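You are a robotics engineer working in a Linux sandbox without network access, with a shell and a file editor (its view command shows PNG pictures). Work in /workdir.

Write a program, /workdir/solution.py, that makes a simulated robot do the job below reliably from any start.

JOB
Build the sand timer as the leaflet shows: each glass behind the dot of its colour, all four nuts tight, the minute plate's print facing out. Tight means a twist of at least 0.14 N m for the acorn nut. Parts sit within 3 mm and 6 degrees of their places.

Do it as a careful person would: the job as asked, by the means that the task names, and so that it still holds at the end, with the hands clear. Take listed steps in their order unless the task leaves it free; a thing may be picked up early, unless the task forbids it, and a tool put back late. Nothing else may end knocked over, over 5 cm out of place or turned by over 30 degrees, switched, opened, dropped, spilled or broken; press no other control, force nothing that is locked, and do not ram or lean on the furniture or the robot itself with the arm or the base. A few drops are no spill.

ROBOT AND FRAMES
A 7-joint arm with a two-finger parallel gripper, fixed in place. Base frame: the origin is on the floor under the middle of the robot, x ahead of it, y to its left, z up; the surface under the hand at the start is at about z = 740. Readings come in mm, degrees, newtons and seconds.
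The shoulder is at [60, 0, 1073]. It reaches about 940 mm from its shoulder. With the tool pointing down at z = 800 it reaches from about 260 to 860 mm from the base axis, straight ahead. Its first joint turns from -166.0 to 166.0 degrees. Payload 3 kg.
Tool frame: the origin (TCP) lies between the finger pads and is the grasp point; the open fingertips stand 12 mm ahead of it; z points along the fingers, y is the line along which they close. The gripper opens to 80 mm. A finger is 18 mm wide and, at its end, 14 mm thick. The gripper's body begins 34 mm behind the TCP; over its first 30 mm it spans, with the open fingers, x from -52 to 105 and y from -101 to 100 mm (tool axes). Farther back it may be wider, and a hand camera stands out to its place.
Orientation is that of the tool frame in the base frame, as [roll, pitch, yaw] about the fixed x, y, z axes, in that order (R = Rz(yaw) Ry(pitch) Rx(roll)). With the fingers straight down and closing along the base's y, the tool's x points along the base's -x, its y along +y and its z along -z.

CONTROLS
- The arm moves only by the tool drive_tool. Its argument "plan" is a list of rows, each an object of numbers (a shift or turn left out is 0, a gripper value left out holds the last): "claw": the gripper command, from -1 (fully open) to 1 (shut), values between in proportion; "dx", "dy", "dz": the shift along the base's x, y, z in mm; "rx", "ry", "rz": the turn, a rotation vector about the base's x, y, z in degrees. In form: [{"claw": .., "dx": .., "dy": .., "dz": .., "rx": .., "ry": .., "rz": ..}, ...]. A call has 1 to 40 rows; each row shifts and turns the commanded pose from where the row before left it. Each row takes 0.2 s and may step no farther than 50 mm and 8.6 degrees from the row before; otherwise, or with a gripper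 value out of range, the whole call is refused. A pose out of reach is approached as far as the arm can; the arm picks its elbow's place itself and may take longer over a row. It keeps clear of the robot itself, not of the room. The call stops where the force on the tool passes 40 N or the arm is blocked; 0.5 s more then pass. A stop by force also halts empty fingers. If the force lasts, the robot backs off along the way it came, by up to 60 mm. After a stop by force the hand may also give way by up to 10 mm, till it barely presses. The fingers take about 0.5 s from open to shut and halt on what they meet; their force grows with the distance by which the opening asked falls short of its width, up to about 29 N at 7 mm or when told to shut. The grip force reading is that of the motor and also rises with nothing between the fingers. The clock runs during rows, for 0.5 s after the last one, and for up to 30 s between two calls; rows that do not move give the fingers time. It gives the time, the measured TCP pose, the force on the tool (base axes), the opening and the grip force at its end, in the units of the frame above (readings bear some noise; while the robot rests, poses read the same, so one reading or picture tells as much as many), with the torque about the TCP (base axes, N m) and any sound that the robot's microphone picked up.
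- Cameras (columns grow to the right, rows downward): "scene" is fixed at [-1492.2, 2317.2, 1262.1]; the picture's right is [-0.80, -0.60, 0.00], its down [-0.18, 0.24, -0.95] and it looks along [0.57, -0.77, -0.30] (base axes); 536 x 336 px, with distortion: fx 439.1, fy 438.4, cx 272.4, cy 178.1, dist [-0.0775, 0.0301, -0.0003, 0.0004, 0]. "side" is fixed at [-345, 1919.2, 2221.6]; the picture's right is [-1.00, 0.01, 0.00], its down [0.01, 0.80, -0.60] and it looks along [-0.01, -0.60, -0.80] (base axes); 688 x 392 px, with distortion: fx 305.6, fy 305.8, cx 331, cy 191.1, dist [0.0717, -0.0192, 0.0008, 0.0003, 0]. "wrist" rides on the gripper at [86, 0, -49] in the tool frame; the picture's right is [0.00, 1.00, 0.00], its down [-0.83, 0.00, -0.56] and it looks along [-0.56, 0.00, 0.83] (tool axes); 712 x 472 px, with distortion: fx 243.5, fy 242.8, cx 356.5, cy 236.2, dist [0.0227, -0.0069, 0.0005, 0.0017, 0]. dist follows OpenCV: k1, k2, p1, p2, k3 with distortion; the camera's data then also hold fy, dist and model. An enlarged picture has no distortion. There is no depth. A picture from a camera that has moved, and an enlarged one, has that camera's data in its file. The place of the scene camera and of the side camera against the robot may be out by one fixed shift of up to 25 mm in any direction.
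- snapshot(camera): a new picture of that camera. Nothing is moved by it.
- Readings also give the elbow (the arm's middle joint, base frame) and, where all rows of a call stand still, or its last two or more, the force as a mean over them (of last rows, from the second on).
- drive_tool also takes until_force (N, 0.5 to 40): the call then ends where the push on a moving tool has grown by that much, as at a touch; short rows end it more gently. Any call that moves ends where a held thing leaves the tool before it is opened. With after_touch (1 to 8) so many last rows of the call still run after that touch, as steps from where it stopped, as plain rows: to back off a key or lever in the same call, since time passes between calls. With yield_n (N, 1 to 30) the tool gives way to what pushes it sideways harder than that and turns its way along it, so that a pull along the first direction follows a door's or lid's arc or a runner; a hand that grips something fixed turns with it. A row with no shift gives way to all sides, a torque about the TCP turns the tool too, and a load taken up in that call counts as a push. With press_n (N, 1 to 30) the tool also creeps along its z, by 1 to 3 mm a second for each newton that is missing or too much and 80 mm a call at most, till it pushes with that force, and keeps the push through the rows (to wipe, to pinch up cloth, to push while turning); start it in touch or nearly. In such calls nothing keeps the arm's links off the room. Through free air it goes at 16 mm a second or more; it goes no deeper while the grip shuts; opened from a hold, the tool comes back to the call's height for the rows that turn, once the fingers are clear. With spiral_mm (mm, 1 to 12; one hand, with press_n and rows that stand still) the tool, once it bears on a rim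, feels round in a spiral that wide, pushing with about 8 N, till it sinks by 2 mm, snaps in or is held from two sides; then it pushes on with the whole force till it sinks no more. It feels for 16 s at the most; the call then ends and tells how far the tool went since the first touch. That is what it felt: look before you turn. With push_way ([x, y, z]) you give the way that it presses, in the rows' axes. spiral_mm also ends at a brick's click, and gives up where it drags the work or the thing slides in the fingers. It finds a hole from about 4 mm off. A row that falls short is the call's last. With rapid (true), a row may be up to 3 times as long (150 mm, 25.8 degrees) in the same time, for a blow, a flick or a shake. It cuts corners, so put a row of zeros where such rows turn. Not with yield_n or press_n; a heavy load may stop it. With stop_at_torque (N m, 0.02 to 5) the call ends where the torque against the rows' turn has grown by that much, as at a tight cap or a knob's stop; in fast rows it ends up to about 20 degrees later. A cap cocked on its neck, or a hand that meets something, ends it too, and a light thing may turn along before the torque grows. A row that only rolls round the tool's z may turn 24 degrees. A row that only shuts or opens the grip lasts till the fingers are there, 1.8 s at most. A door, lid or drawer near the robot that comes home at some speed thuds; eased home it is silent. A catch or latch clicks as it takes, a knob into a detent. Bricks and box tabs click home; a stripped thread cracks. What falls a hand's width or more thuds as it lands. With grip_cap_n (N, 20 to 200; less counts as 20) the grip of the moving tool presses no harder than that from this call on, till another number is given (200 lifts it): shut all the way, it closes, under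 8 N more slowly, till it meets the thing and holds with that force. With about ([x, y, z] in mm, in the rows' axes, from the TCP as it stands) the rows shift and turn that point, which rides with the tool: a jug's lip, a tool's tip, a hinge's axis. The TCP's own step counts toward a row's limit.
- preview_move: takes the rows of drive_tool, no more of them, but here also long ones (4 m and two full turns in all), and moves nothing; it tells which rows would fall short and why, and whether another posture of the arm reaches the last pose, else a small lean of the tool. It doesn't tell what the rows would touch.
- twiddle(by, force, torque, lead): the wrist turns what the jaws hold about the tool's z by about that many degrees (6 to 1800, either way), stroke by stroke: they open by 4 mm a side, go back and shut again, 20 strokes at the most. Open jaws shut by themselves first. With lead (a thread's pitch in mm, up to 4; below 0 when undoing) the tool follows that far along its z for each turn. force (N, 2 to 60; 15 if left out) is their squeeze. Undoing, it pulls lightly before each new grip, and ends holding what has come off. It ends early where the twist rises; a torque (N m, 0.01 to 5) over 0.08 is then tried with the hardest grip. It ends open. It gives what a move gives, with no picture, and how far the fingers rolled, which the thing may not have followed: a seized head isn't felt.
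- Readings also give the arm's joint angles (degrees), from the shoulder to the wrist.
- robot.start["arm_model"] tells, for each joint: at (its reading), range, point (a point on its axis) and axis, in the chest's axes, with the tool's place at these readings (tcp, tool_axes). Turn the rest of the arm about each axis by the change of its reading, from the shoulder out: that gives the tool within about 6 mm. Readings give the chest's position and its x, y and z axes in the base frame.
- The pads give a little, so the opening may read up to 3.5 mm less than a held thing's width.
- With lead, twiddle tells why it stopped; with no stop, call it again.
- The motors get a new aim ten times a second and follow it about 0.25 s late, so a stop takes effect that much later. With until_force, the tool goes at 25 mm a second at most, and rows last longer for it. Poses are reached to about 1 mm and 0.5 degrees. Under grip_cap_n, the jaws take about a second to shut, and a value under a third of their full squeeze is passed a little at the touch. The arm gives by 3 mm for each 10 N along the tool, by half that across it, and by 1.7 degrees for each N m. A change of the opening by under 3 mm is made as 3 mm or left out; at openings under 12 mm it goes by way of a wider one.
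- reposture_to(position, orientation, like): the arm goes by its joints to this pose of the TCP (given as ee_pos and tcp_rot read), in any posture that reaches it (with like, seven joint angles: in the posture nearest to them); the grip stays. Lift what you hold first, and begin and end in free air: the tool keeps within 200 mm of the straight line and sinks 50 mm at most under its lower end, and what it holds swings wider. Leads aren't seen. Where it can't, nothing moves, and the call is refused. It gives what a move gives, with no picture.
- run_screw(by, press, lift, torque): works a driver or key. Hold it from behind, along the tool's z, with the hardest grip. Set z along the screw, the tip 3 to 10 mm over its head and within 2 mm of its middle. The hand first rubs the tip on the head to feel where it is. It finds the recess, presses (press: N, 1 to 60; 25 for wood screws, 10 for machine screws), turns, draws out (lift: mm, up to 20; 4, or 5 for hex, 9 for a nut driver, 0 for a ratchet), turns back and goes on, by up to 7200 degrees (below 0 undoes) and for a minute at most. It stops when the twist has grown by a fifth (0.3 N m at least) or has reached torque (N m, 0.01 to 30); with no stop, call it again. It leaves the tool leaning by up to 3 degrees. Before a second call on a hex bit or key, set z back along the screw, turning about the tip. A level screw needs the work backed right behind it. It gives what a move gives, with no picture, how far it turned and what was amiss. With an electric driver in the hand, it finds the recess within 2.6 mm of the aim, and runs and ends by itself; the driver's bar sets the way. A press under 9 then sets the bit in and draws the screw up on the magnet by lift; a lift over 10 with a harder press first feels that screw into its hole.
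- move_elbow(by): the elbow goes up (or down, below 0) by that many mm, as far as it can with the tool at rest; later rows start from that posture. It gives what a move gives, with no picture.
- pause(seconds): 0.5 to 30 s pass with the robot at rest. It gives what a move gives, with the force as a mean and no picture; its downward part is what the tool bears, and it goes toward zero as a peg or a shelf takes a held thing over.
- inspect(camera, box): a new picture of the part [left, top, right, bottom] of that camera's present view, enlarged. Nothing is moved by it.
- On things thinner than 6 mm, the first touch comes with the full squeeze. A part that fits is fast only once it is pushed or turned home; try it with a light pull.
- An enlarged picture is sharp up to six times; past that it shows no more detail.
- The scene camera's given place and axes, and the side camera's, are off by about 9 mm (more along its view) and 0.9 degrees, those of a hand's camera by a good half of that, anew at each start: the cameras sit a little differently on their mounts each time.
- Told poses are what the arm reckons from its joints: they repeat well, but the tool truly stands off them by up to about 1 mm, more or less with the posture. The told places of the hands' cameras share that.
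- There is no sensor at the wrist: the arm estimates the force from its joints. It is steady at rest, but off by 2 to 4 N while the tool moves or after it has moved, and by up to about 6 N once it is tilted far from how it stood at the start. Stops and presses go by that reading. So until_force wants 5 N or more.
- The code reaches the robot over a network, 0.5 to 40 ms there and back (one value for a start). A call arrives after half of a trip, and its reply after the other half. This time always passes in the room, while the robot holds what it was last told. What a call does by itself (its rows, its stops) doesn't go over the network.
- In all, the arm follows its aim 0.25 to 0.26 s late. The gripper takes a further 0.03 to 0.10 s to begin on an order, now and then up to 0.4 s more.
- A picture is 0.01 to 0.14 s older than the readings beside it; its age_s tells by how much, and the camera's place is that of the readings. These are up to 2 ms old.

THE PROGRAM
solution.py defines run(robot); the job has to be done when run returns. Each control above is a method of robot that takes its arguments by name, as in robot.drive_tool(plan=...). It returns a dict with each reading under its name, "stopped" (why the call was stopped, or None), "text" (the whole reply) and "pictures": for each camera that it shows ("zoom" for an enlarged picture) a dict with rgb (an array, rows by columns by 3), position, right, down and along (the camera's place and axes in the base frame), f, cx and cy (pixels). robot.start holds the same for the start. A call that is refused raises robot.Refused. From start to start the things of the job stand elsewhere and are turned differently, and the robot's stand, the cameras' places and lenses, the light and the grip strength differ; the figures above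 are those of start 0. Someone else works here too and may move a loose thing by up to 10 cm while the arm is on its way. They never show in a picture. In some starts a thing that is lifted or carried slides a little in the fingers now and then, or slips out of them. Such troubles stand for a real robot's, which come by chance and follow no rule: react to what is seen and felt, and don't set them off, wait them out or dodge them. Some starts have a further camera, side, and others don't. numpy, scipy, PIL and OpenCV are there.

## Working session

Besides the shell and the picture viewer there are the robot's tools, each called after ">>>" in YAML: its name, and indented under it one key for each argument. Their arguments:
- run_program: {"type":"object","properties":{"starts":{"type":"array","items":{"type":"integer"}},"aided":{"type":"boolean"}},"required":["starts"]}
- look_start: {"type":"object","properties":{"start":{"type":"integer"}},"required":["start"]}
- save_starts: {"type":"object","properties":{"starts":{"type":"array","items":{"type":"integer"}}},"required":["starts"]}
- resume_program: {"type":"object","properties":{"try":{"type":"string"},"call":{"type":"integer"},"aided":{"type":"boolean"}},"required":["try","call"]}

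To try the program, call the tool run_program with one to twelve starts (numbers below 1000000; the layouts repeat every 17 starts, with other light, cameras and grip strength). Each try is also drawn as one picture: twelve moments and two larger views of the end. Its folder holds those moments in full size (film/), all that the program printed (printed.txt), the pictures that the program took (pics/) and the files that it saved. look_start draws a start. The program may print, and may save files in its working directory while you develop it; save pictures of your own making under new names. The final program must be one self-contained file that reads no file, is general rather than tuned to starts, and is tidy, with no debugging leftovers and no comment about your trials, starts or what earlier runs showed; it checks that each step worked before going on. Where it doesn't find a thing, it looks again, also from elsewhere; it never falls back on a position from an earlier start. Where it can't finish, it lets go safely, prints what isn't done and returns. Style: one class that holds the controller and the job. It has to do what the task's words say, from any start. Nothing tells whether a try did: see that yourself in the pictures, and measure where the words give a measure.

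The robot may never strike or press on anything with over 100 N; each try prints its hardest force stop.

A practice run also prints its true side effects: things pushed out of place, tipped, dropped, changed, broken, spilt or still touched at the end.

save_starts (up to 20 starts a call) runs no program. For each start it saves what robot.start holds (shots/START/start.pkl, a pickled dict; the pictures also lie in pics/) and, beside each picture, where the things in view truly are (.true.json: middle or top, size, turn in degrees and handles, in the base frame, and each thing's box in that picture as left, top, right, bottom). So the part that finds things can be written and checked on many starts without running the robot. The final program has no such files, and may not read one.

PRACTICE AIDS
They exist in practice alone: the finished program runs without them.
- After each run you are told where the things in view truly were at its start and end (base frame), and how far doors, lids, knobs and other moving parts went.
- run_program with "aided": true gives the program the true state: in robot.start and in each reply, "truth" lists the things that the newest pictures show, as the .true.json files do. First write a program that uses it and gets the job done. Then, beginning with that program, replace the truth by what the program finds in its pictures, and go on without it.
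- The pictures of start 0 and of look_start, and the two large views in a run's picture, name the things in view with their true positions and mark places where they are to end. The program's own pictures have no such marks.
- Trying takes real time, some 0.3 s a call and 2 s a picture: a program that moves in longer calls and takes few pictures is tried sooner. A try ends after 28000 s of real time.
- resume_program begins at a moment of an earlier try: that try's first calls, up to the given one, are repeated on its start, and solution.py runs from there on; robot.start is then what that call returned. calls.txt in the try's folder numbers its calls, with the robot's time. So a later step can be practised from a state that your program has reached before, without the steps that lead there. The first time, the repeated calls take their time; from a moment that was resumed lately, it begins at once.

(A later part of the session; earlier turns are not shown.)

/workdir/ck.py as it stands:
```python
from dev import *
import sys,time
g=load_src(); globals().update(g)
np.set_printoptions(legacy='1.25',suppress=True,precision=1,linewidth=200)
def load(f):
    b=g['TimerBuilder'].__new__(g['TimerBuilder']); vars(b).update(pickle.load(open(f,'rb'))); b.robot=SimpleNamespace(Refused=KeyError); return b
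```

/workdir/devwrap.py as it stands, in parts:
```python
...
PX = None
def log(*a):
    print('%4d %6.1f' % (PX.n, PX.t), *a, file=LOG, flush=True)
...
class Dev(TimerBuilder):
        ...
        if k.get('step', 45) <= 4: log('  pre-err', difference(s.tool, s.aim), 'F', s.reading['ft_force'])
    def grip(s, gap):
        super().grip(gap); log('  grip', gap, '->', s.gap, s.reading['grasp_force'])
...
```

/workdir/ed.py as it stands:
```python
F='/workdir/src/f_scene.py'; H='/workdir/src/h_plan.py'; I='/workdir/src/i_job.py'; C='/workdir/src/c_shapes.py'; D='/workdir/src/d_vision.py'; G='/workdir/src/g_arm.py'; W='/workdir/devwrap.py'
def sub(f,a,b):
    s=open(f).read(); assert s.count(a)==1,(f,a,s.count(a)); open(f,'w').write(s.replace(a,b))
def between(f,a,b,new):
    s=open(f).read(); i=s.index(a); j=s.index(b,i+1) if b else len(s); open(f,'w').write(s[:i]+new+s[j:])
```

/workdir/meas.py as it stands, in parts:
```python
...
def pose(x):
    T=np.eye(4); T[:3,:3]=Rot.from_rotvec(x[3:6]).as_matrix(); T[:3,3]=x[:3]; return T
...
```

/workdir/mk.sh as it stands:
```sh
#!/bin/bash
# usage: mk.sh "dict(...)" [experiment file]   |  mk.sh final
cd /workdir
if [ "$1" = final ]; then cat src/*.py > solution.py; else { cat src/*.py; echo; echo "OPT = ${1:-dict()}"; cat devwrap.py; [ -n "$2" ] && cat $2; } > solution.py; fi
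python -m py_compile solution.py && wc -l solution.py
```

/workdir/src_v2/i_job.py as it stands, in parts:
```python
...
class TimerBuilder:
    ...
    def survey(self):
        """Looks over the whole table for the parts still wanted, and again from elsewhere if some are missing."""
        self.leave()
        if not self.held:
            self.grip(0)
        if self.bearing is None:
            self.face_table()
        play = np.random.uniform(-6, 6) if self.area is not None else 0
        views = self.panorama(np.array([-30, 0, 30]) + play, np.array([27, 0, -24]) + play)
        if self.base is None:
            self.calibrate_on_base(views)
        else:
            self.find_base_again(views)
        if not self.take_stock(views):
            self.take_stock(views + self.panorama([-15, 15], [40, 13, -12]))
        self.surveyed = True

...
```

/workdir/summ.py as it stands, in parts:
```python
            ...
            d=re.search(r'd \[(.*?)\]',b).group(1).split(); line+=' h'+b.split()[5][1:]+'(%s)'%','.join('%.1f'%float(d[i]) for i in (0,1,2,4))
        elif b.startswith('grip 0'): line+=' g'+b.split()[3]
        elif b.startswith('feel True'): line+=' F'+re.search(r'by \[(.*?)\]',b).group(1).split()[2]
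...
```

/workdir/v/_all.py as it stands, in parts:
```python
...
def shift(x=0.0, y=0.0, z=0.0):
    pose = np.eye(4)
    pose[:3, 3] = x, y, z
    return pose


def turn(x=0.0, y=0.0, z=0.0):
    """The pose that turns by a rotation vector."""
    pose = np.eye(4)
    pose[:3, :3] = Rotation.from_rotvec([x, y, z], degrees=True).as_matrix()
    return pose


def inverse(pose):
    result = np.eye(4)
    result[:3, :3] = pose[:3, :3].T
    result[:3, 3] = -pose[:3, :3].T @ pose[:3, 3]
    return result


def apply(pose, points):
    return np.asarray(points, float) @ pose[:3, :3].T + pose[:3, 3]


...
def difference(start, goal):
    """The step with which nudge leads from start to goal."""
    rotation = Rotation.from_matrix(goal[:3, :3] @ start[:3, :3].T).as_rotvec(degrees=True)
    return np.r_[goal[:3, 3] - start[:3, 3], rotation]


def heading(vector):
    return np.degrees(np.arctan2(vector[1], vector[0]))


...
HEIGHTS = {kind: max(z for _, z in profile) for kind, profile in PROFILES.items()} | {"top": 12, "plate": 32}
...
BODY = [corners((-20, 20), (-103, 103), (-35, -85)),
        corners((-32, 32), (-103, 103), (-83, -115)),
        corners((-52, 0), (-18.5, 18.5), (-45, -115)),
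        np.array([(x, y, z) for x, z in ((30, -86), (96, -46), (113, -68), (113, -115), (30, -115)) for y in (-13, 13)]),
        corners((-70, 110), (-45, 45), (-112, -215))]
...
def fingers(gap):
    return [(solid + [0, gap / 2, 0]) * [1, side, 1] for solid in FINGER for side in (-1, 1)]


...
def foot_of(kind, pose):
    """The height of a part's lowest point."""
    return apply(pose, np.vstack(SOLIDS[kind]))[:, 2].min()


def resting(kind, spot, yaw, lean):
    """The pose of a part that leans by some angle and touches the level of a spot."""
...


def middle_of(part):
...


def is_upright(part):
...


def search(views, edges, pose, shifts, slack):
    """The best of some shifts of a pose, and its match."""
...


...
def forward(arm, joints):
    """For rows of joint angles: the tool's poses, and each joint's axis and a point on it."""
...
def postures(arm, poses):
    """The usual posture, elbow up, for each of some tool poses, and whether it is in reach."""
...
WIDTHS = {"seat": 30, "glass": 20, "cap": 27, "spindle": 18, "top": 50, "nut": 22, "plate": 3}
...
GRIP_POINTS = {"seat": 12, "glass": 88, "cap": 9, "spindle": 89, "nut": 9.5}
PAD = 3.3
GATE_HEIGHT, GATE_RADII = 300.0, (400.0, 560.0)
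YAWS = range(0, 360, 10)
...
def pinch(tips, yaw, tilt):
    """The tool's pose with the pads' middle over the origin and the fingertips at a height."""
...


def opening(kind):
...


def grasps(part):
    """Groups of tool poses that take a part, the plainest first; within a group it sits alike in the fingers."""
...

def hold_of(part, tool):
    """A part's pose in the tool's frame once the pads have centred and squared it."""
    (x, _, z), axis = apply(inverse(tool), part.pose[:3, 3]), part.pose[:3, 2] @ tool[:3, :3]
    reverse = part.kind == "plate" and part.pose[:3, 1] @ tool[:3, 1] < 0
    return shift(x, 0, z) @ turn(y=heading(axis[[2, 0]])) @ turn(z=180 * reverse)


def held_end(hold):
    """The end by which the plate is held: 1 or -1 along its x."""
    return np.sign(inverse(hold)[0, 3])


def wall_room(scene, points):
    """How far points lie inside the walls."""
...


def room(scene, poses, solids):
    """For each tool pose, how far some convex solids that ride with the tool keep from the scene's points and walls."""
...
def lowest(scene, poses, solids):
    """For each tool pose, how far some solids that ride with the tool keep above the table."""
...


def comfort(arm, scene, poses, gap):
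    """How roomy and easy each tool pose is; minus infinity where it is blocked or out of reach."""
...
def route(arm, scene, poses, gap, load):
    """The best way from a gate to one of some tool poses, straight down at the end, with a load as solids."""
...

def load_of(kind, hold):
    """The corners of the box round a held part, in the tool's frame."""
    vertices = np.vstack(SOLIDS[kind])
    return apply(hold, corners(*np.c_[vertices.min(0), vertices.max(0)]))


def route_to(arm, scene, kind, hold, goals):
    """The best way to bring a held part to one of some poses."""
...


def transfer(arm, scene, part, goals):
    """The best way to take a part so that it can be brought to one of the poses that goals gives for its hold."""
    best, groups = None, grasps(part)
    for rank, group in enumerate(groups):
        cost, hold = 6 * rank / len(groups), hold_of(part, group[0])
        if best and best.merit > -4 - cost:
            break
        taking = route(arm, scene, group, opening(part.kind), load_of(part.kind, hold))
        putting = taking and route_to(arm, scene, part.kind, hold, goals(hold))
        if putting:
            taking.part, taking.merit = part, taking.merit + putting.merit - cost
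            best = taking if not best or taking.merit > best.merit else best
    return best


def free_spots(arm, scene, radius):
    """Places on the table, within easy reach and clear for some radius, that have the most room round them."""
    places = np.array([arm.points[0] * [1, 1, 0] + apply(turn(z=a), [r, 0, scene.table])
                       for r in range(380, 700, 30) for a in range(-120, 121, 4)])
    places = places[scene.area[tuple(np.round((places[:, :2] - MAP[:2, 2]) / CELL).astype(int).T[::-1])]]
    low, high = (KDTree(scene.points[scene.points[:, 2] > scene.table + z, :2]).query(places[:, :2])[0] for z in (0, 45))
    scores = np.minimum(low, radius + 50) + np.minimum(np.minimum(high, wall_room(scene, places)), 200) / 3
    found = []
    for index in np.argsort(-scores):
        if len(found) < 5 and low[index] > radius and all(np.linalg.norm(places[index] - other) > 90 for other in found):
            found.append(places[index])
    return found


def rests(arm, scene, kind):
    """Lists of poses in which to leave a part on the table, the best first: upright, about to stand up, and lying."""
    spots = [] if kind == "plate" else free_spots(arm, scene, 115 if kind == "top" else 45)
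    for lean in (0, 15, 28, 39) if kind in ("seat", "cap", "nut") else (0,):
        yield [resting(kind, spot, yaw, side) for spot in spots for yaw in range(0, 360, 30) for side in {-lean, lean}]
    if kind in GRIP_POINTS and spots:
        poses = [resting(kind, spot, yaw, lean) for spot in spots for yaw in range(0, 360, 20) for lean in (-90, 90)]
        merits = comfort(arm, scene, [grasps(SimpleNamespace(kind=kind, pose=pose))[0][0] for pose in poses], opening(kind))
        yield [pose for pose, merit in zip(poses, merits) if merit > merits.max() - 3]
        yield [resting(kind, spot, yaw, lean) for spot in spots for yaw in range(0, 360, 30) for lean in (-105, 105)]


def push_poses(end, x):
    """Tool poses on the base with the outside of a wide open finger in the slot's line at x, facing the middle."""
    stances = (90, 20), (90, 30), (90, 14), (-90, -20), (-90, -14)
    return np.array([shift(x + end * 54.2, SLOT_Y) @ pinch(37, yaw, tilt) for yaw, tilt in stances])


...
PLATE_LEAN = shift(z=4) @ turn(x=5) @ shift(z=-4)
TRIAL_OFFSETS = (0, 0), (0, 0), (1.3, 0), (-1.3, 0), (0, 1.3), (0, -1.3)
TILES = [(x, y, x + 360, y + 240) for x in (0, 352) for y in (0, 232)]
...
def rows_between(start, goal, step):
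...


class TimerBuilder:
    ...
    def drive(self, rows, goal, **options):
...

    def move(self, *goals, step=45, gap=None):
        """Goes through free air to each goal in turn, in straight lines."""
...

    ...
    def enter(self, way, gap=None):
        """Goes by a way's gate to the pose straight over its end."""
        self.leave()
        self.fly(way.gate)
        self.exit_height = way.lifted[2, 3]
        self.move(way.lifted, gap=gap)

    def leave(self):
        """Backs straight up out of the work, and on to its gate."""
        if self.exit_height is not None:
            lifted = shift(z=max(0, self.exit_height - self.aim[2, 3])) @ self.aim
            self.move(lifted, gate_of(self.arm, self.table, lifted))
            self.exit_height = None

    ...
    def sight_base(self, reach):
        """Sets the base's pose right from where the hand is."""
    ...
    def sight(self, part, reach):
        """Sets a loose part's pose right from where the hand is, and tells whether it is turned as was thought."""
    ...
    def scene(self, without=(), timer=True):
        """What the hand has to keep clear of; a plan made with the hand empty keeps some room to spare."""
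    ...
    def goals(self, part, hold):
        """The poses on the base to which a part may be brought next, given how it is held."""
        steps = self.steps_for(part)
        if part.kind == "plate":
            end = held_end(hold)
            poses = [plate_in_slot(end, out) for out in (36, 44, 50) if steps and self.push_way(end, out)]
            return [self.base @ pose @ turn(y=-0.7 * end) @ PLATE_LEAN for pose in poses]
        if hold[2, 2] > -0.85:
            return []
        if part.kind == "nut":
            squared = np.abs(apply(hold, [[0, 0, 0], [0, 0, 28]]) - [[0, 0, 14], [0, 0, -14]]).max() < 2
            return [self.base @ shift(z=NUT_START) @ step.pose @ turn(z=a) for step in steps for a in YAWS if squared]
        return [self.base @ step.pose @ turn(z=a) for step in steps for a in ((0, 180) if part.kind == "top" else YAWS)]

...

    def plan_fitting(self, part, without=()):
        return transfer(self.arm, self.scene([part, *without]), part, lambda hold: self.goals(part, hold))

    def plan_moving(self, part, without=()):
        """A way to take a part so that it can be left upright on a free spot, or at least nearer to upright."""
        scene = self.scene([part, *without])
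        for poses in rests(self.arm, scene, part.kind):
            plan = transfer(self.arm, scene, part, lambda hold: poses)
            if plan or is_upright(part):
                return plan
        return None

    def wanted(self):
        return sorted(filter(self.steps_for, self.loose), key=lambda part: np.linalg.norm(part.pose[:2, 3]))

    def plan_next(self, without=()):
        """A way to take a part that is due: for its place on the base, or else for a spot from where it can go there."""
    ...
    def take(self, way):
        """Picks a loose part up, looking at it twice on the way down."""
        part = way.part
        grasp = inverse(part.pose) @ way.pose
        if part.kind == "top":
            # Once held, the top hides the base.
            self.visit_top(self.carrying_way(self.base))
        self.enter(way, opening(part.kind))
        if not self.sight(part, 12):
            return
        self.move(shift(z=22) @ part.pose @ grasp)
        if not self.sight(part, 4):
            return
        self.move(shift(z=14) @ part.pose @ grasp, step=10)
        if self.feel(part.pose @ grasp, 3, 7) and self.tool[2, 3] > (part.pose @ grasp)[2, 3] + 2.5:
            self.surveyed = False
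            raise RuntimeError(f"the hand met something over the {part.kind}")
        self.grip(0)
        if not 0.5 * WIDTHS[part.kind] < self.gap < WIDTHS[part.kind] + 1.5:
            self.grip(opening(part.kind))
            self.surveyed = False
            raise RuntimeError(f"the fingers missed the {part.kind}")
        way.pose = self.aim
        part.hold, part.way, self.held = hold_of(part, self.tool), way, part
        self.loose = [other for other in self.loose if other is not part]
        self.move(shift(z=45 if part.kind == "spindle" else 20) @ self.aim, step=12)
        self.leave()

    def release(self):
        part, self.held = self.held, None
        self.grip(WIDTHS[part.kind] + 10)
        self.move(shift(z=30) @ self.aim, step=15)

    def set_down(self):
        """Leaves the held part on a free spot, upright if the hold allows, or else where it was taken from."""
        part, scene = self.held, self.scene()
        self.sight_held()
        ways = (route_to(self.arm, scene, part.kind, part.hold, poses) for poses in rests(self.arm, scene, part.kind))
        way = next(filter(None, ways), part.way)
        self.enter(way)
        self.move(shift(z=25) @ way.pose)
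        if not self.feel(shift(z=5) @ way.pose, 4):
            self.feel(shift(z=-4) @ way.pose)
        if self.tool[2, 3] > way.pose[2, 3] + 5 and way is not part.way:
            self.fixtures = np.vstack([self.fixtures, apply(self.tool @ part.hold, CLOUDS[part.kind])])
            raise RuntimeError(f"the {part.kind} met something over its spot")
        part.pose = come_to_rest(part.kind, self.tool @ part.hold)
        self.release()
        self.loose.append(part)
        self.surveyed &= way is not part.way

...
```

View /workdir/runs/022_start158/film.png

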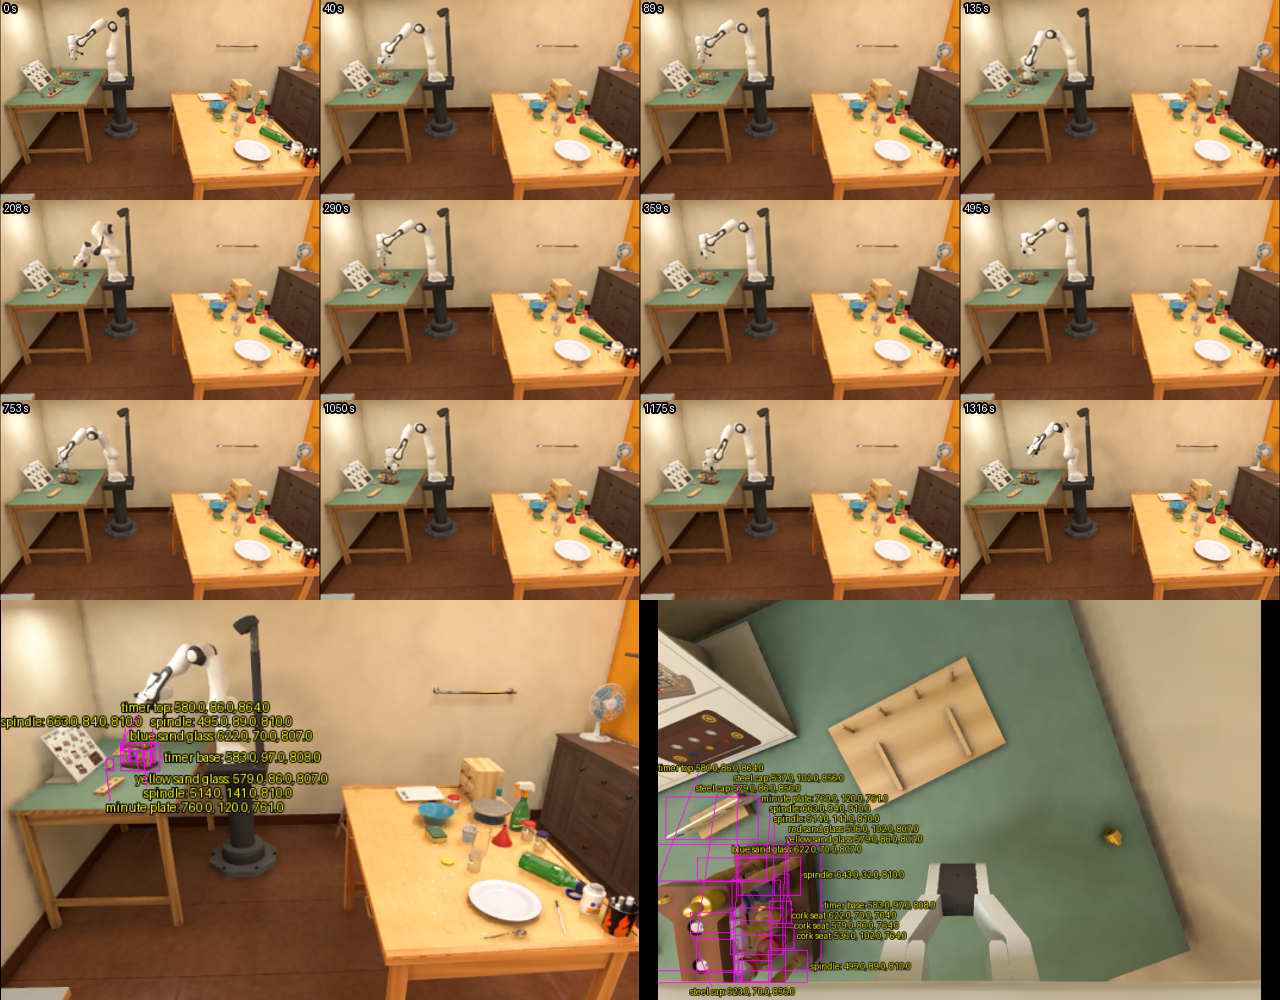

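```bash
cd /workdir; python - <<'E'
from ed import *
sub(H,'''def load_of(kind, hold):''','''def low_path(arm, scene, joints, start, goal, gap, load):
    """Tool poses that bring a load straight from one pose to another, as low as it safely can go; None if that is blocked."""
    change = postures(arm, [goal])[0][0] - joints
    shares = np.linspace(0, 1, 2 + int(max(np.linalg.norm((goal - start)[:2, 3]) / 25, np.abs(change).max() / 7)))[:, None]
    poses = forward(arm, joints + shares * change)[0]
    poses[:, :3, 3] = start[:3, 3] + shares * (goal - start)[:3, 3]
    poses[0], poses[-1] = start, goal
    feet, needs = lowest(scene, poses, fingers(gap) + [load]), np.full(len(poses), np.inf)
    unwalled = SimpleNamespace(points=scene.points, walls=[(np.zeros(2), -np.inf)])
    for height in range(CARRY_HEIGHT, 240, 15):
        rest = np.flatnonzero(np.isinf(needs))
        if len(rest):
            raised = np.array([shift(z=height - feet[i]) @ poses[i] for i in rest])
            clear = (room(unwalled, raised, BODY + fingers(gap) + [load]) > 12) & np.isfinite(comfort(arm, scene, raised, gap))
            needs[rest[clear]] = height
    if np.isinf(needs).any():
        return None
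    needs = np.maximum(needs, np.maximum(np.r_[feet[0], needs[:-1]], np.r_[needs[1:], feet[-1]]))
    heights = np.minimum(np.maximum.accumulate(needs), np.maximum.accumulate(needs[::-1])[::-1])
    path = [shift(z=rise) @ pose for rise, pose in zip(heights - feet, poses)]
    passed = np.array([pose for pair in zip(path, path[1:]) for pose in between(*pair, 12)])
    return path + [goal] if np.isfinite(comfort(arm, scene, passed, gap)).all() and room(scene, passed, [load]).min() > 4.5 else None


def load_of(kind, hold):''')
sub(H,'''GATE_HEIGHT, GATE_RADII = 300.0, (400.0, 560.0)''','''CARRY_HEIGHT, GATE_HEIGHT, GATE_RADII = 50, 300.0, (400.0, 560.0)''')
sub(I,'''    def leave(self):''','''    def carry(self, way, goal):
        """Brings the held part to a pose over a way's end: low and straight, or by the gates where that is blocked."""
        path = None
        if self.exit_height is not None:
            path = low_path(self.arm, self.scene(), np.array(self.reading["joint angles"]), self.aim, goal,
                            self.gap, load_of(self.held.kind, self.held.hold))
        if path:
            self.move(path[0])
            self.exit_height = max(self.exit_height, way.lifted[2, 3])
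            if not self.drive([row for pair in zip(path, path[1:]) for row in rows_between(*pair, 40)], goal):
                raise RuntimeError(f"a move was stopped: {self.reading['stopped']}")
            self.exit_height = way.lifted[2, 3]
        else:
            self.enter(way)
            self.move(goal)

    def leave(self):''')
sub(I,'''        self.move(shift(z=45 if part.kind == "spindle" else 20) @ self.aim, step=12)
        self.leave()
''','''        self.move(shift(z=45 if part.kind == "spindle" else 20) @ self.aim, step=12)
''')
sub(I,'''        self.enter(way)
        self.move(shift(z=25) @ way.pose)
        if not self.feel''','''        self.carry(way, shift(z=25) @ way.pose)
        if not self.feel''')
sub(I,'''        self.enter(way)
        if part.kind != "top":
            self.sight_base(12)''','''        self.carry(way, way.lifted)
        if part.kind != "top":
            self.sight_base(12)''')
sub(I,'''        self.leave()
        unfinished = [''','''        if not self.held:
            self.leave()
        unfinished = [''')
sub(I,'''TRIAL_OFFSETS = (0, 0), (0, 0), (1.3, 0), (-1.3, 0), (0, 1.3), (0, -1.3)''','''TRIAL_OFFSETS = (0, 0), (0, 0), (1.2, 0), (-1.2, 0), (0, 1.2), (0, -1.2), (1, 1), (-1, -1), (1, -1), (-1, 1)''')
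sub(W,'''    def grip(s, gap):''','''    def carry(s, way, goal):
        g = globals(); real = g['low_path']; t = time.process_time(); t0 = PX.t
        def spy(*a):
            p = real(*a); log('  path', None if p is None else np.round(lowest(a[1], np.array(p), [a[-1]])).astype(int).tolist(), 'cpu %.1f' % (time.process_time() - t)); return p
        g['low_path'] = spy
        try: super().carry(way, goal)
        finally: g['low_path'] = real
        log('  carried in %.1f' % (PX.t - t0), 'joints off', np.array(s.reading['joint angles']) - postures(s.arm, [goal])[0][0], 'err', difference(s.tool, goal))
    def grip(s, gap):''')
E
cat > t27.py <<'E'
from ck import *
for run in sorted(glob.glob('runs/022*')):
    for f in sorted(glob.glob(run+'/ck*.pkl')):
        b=load(f)
        if not b.held or not hasattr(b.held,'way'): continue
        p=b.held; start=shift(z=45 if p.kind=='spindle' else 20)@p.way.pose; sc=b.scene()
        way=route_to(b.arm,sc,p.kind,p.hold,b.goals(p,p.hold)); goal=way and way.lifted
        if not way:
            way=next(filter(None,(route_to(b.arm,sc,p.kind,p.hold,q) for q in rests(b.arm,sc,p.kind))),p.way); goal=shift(z=25)@way.pose
        t=time.time(); load_=load_of(p.kind,p.hold)
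        path=low_path(b.arm,sc,postures(b.arm,[start])[0][0],start,goal,WIDTHS[p.kind],load_)
        h=path and np.round(lowest(sc,np.array(path),[load_])).astype(int)
        print(f[-14:],p.kind,'%.1fs'%(time.time()-t), None if path is None else ' '.join('%dx%d'%(k,(h==k).sum()) for k in dict.fromkeys(h)))
E
python t27.py
```

```text
153/ck0072.pkl seat 0.1s 50x1 65x8 175x2
153/ck0097.pkl seat 0.2s 65x9 95x1 110x4 140x1 155x3 175x2
153/ck0123.pkl seat 0.3s 50x17 65x4 80x2 110x15 25x1
153/ck0142.pkl seat 0.1s 50x11 95x7 175x2
153/ck0168.pkl glass 0.1s 50x7 175x2
153/ck0193.pkl glass 0.1s 50x13 155x3 175x2
153/ck0218.pkl glass 0.2s 50x17 140x2 175x2
153/ck0291.pkl cap 0.2s 50x8 95x3 125x1 140x2 175x2
153/ck0316.pkl cap 0.2s 50x5 95x3 140x1 155x3 175x2
153/ck0341.pkl cap 0.2s 50x28 110x3 25x1
153/ck0360.pkl cap 0.2s 50x14 110x1 155x4 175x2
153/ck0385.pkl spindle 0.2s 65x1 125x8 155x2 175x2
153/ck0412.pkl spindle 0.2s 65x11 155x2 175x2
153/ck0439.pkl spindle 0.2s 65x1 125x11 155x2 175x2
153/ck0467.pkl spindle 0.2s 65x13 155x4 175x2
153/ck0498.pkl top 0.3s 50x9 110x1 155x10 175x2
153/ck0521.pkl nut 0.2s 50x2 95x3 155x5 181x2
153/ck0557.pkl nut 0.2s 50x7 95x1 110x3 155x5 180x2
153/ck0605.pkl nut 0.2s 95x1 110x2 155x6 181x2
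153/ck0652.pkl nut 0.1s 50x18 25x1
153/ck0671.pkl nut 0.0s 50x15 25x1
153/ck0690.pkl nut 0.2s 50x14 95x2 155x2 181x2
153/ck0726.pkl nut 0.1s 50x3 80x3 65x1 51x2 52x1 53x3 54x2 55x5 25x1
153/ck0745.pkl nut 0.2s 50x14 95x2 110x2 155x3 181x2
153/ck0792.pkl plate 0.2s 50x1 155x1 185x3 170x1 125x2 70x1
155/ck0072.pkl seat 0.1s 50x7 80x3 175x2
155/ck0097.pkl seat 0.2s 50x3 65x5 110x1 155x6 175x2
155/ck0197.pkl seat 0.2s 50x1 95x19 110x4 140x11 175x2
155/ck0222.pkl glass 0.1s 50x3 155x5 175x2
155/ck0247.pkl glass 0.2s 50x6 155x7 175x2
155/ck0272.pkl glass 0.2s 50x19 65x6 155x6 175x2
155/ck0297.pkl cap 0.2s 50x6 110x5 140x3 175x2
155/ck0322.pkl cap 0.2s 50x5 80x1 110x3 155x4 175x2
155/ck0347.pkl cap 0.2s 50x9 95x2 110x1 155x7 175x2
155/ck0372.pkl spindle 0.2s 65x6 155x4 175x2
155/ck0399.pkl spindle 0.2s 65x1 125x14 155x2 175x2
155/ck0426.pkl spindle 0.2s 65x11 140x1 155x4 175x2
155/ck0453.pkl spindle 0.2s 65x11 155x2 175x2
155/ck0484.pkl top 0.2s 50x2 155x9 175x2
155/ck0507.pkl nut 0.1s 50x1 95x2 155x2 181x2
155/ck0543.pkl nut 0.0s 50x16 25x1
155/ck0562.pkl nut 0.2s 50x13 65x1 125x1 155x3 181x2
155/ck0598.pkl nut 0.1s 50x13 24x1
155/ck0617.pkl nut 0.3s 50x13 110x1 125x1 170x8 181x2
155/ck0653.pkl nut 0.0s 50x13 25x1
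155/ck0672.pkl nut 0.4s 50x13 95x1 155x1 185x5 181x6
155/ck0719.pkl plate 0.4s 50x5 155x12 175x2
157/ck0072.pkl seat 0.1s 50x4 80x2 175x2
157/ck0097.pkl seat 0.2s 65x2 155x8 175x2
157/ck0122.pkl seat 0.2s 50x9 65x1 95x2 155x3 175x2
157/ck0170.pkl seat 0.2s 155x5 125x1 110x7 80x1 50x15 25x1
157/ck0189.pkl seat 0.2s 50x16 95x3 140x1 155x6 175x2
157/ck0222.pkl glass 0.1s 50x7 175x2
157/ck0247.pkl glass 0.1s 50x3 155x4 175x2
157/ck0272.pkl glass 0.2s 50x12 155x6 175x2
157/ck0297.pkl cap 0.2s 50x2 95x5 125x1 140x2 175x2
157/ck0322.pkl cap 0.2s 50x1 80x1 95x3 155x3 175x2
157/ck0347.pkl cap 0.2s 50x6 80x1 95x3 155x7 175x2
157/ck0372.pkl spindle 0.2s 65x13 155x2 175x2
157/ck0399.pkl spindle 0.2s 65x14 155x2 175x2
157/ck0426.pkl spindle 0.3s 65x1 125x10 155x9 175x2
157/ck0453.pkl spindle 0.1s 65x9 155x2 175x2
157/ck0484.pkl top 0.2s 50x6 155x9 175x2
157/ck0507.pkl nut 0.3s 50x6 95x2 155x9 181x2
157/ck0543.pkl nut 0.2s 50x8 95x1 140x1 155x2 180x2
157/ck0591.pkl nut 0.2s 50x1 95x3 155x4 181x2
157/ck0627.pkl nut 0.1s 50x4 51x1 52x4 53x8 54x5 25x1
157/ck0646.pkl nut 0.3s 50x4 110x5 140x1 155x5 180x2
157/ck0650.pkl nut 0.2s 50x12 185x2 200x4 215x4 25x1
157/ck0670.pkl nut 0.2s 50x11 110x1 155x1 170x3 180x2
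158/ck0072.pkl seat 0.1s 50x2 110x9 175x2
158/ck0097.pkl seat 0.1s 50x14 95x13 175x2
158/ck0130.pkl glass 0.1s 50x13 125x3 95x1 25x1
158/ck0149.pkl seat 0.1s 50x13 80x4 65x1 25x1
158/ck0168.pkl seat 0.2s 50x15 110x1 140x6 175x2
158/ck0193.pkl glass 0.1s 50x7 175x2
158/ck0218.pkl glass 0.1s 50x13 110x3 175x2
158/ck0243.pkl glass 0.1s 50x7 155x4 175x2
158/ck0268.pkl cap 0.1s 50x1 80x1 95x3 125x1 140x2 175x2
158/ck0293.pkl cap 0.2s 50x5 110x1 155x4 175x2
158/ck0318.pkl cap 0.2s 50x6 95x4 110x1 140x2 155x1 175x2
158/ck0343.pkl spindle 0.2s 65x13 110x2 155x1 175x2
158/ck0370.pkl spindle 0.2s 65x1 125x13 155x1 175x2
158/ck0397.pkl spindle 0.2s 65x11 80x1 140x1 155x5 175x2
158/ck0445.pkl spindle 0.1s 50x3 155x4 175x2
158/ck0472.pkl spindle 0.2s 65x14 155x2 175x2
158/ck0503.pkl top 0.2s 50x9 80x1 155x5 175x2
158/ck0533.pkl nut 0.2s 50x4 95x1 125x1 155x2 181x2
158/ck0569.pkl nut 0.2s 50x4 95x1 155x3 180x2
158/ck0605.pkl nut 0.3s 50x1 95x1 125x3 155x1 170x4 180x2
158/ck0641.pkl nut 0.1s 50x20 25x1
```

```bash
cd /workdir; python - <<'E'
from ed import *
between(H,'''def hold_of(part, tool):''','''def held_end(hold):''','''def snatches(part):
    """Tool poses, each a group of its own, that take a fallen part by its middle at any angle, just to move it."""
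    tall, middle, floor = HEIGHTS[part.kind] > 50, middle_of(part), foot_of(part.kind, part.pose)
    below, tips = shift(*middle[:2], floor) @ turn(z=heading(part.pose[:3, 2])), max(1.3, middle[2] - floor - 11)
    skews = (0, 22, -22, 45, -45) if tall else (90, -90, 68, -68, 45, -45, 22, -22)
    return [[below @ pinch(tips, side + skew, tilt)] for skew in skews for side in (0, 180)
            for tilt in ((0, 25, -25) if tall else (0, 25, -25, 50))]


def hold_of(part, tool):
    """A part's pose in the tool's frame once the pads have centred it and, as far as they can, squared it."""
    local = inverse(tool) @ part.pose
    if HEIGHTS[part.kind] < 50 and abs(local[1, 2]) > 0.3:
        return shift(y=-apply(local, [0, 0, HEIGHTS[part.kind] / 2])[1]) @ local
    along = ([0, 0, PAD] - local[:3, 3]) @ local[:3, 2]
    x, _, z = apply(local, [0, 0, along])
    reverse = part.kind == "plate" and local[1, 1] < 0
    return shift(x, 0, z) @ turn(y=heading(local[[2, 0], 2])) @ turn(z=180 * reverse) @ shift(z=-along)


''')
between(H,'''def transfer(arm''','''def free_spots(''','''def transfer(arm, scene, part, groups, gap, goals):
    """The best way to one of some grasps of a part from which it can be brought to a pose that goals gives for its hold."""
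    best = None
    for rank, group in enumerate(groups):
        cost, hold = 6 * rank / len(groups), hold_of(part, group[0])
        if best and best.merit > -4 - cost:
            break
        taking = route(arm, scene, group, gap, load_of(part.kind, hold))
        putting = taking and route_to(arm, scene, part.kind, hold, goals(hold))
        if putting:
            taking.part, taking.gap, taking.merit = part, gap, taking.merit + putting.merit - cost
            best = taking if not best or taking.merit > best.merit else best
    return best


''')
between(H,'''def rests(arm''','''def push_poses(''','''def standing_rests(arm, scene, kind):
    """Lists of poses in which to leave a part on the table: upright, and then leaning so that it stands up."""
    spots = [] if kind == "plate" else free_spots(arm, scene, 115 if kind == "top" else 45)
    return [[resting(kind, spot, yaw, side) for spot in spots for yaw in range(0, 360, 30) for side in {-lean, lean}]
            for lean in ((0, 15, 28, 39) if kind in ("seat", "cap", "nut") else (0,))]


def lying_rests(arm, scene, kind):
    """Lists of poses in which to leave a part lying on the table, first those in which it is easy to stand up."""
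    spots = free_spots(arm, scene, 45 + HEIGHTS[kind] / 4) if kind in GRIP_POINTS else []
    if not spots:
        return []
    poses = [resting(kind, spot, yaw, lean) for spot in spots for yaw in range(0, 360, 20) for lean in (-90, 90)]
    merits = comfort(arm, scene, [grasps(SimpleNamespace(kind=kind, pose=pose))[0][0] for pose in poses], opening(kind))
    return [[pose for pose, merit in zip(poses, merits) if merit > merits.max() - 3],
            [resting(kind, spot, yaw, lean) for spot in spots for yaw in range(0, 360, 30) for lean in (-105, 105)]]


''')
between(I,'''    def plan_fitting(''','''    def wanted(self):''','''    def plan_fitting(self, part, without=()):
        return transfer(self.arm, self.scene([part, *without]), part, grasps(part), opening(part.kind),
                        lambda hold: self.goals(part, hold))

    def plan_moving(self, part, without=()):
        """A way to take a part so that it can be left upright on a free spot, or at least where it is easier to stand up."""
        scene, gap = self.scene([part, *without]), opening(part.kind)
        options = [(grasps(part), gap, poses) for poses in standing_rests(self.arm, scene, part.kind)]
        if not is_upright(part):
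            for groups, gap in (grasps(part), gap), (snatches(part), 80 if HEIGHTS[part.kind] > 50 else 50):
                options += [(groups, gap, poses) for poses in lying_rests(self.arm, scene, part.kind)]
        plans = (transfer(self.arm, scene, part, groups, gap, lambda hold: poses) for groups, gap, poses in options)
        return next(filter(None, plans), None)

''')
sub(I,'''        self.enter(way, opening(part.kind))
        if not self.sight(part, 12):''','''        self.enter(way, way.gap)
        if not self.sight(part, 12):''')
sub(I,'''        if not 0.5 * WIDTHS[part.kind] < self.gap < WIDTHS[part.kind] + 1.5:
            self.grip(opening(part.kind))''','''        if not 0.5 * WIDTHS[part.kind] < self.gap < (WIDTHS[part.kind] + 1.5 if is_upright(part) else way.gap - 8):
            self.grip(way.gap)''')
sub(I,'''        self.grip(WIDTHS[part.kind] + 10)
''','''        self.grip(max(WIDTHS[part.kind] + 10, self.gap + 8))
''')
sub(I,'''        ways = (route_to(self.arm, scene, part.kind, part.hold, poses) for poses in rests(self.arm, scene, part.kind))
''','''        rests = standing_rests(self.arm, scene, part.kind) + lying_rests(self.arm, scene, part.kind)
        ways = (route_to(self.arm, scene, part.kind, part.hold, poses) for poses in rests)
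''')
sub(I,'''        if self.tool[2, 3] > way.pose[2, 3] + 5 and way is not part.way:''','''        if self.tool[2, 3] > way.pose[2, 3] + 9 and way is not part.way:''')
sub(I,'''        if hold[2, 2] > -0.85:''','''        if hold[2, 2] > -0.85 or abs(hold[1, 2]) > 0.2:''') if False else None
E
cat > t26.py <<'E'
from ck import *
b=load('runs/022_start158/ck0735.pkl')
for n,o in b.walls: print('wall',n,o)
p=b.loose[0]; print(middle_of(p), p.pose[:3,2], 'wall room', wall_room(b.scene(), middle_of(p)))
t=time.time(); w=b.plan_next(); print(time.time()-t, w and (w.pose, w.gap, w.merit, hold_of(p,w.pose)))
E
python t26.py
```

```text
wall [-1.  0.] -1028.4998779296875
wall [-0. -1.] -724.4998168945315
wall [0. 1.] -526.4999389648435
[ 478.6 -467.4  751. ] [-1.  -0.3  0. ] wall room 59.11737945566961
0.7340869903564453 (array([[  -0.3,    1. ,    0.1,  478.2],
       [   0.9,    0.3,   -0.4, -466.1],
       [  -0.4,    0. ,   -0.9,  756.1],
       [   0. ,    0. ,    0. ,    1. ]]), 50, -2.9065923578947497, array([[ 0.4, -0.9, -0. ,  0.9],
       [-0. ,  0. , -1. , 14.2],
       [ 0.9,  0.4, -0. ,  5.3],
       [ 0. ,  0. ,  0. ,  1. ]]))
```

```bash
cd /workdir; python - <<'E'
from ed import *
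sub('/workdir/summ.py',"""        elif b.startswith('grip 0')""","""        elif b.startswith('carried'): line+=' c%.0f/%.0f'%(float(b.split()[2]),max(abs(float(x)) for x in re.search(r'off \\[(.*?)\\]',b).group(1).split()))
        elif b.startswith('path None'): line+=' NOPATH'
        elif 'left the tool' in b: line+=' SLIP'+re.search(r'pos (\\[.*?\\])',b).group(1)
        elif b.startswith('grip 0')""")
E
cat > brief.py <<'E'
import sys,re,subprocess
for f in sys.argv[1:]:
    out=subprocess.run(['python','summ.py',f],capture_output=True,text=True).stdout.split('\n'); print(out[0]); cs=[]
    for l in out[1:]:
        cs+=re.findall(r' c(\d+)/(\d+)',l)
        odd=any(k in l for k in ('TROUBLE','SLIP','NOPATH','STOP','REF','SHIFT','SOUND','#','None')) or len(re.findall(r' h\.',l))>3 or 'STOCK False' in l
        odd|=any(float(x)<.6 for x in re.findall(r' [sb](\.\d\d)',l) if x!='.00')
        odd|=any(max(abs(float(y)) for y in x.split(','))>3 for x in re.findall(r' h\.\d\d\((.*?)\)',l))
        if odd: print('  ',l[:300])
    print('   carries',len(cs),'time',sum(int(a) for a,_ in cs),'joint off',sorted(int(b) for _,b in cs)[-5:])
E
./mk.sh "dict(troubles=7, save=True, until='nut')"; rm -rf runs/00* runs/01[0-6]*/v*.pkl
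```

```text
2032 solution.py
```

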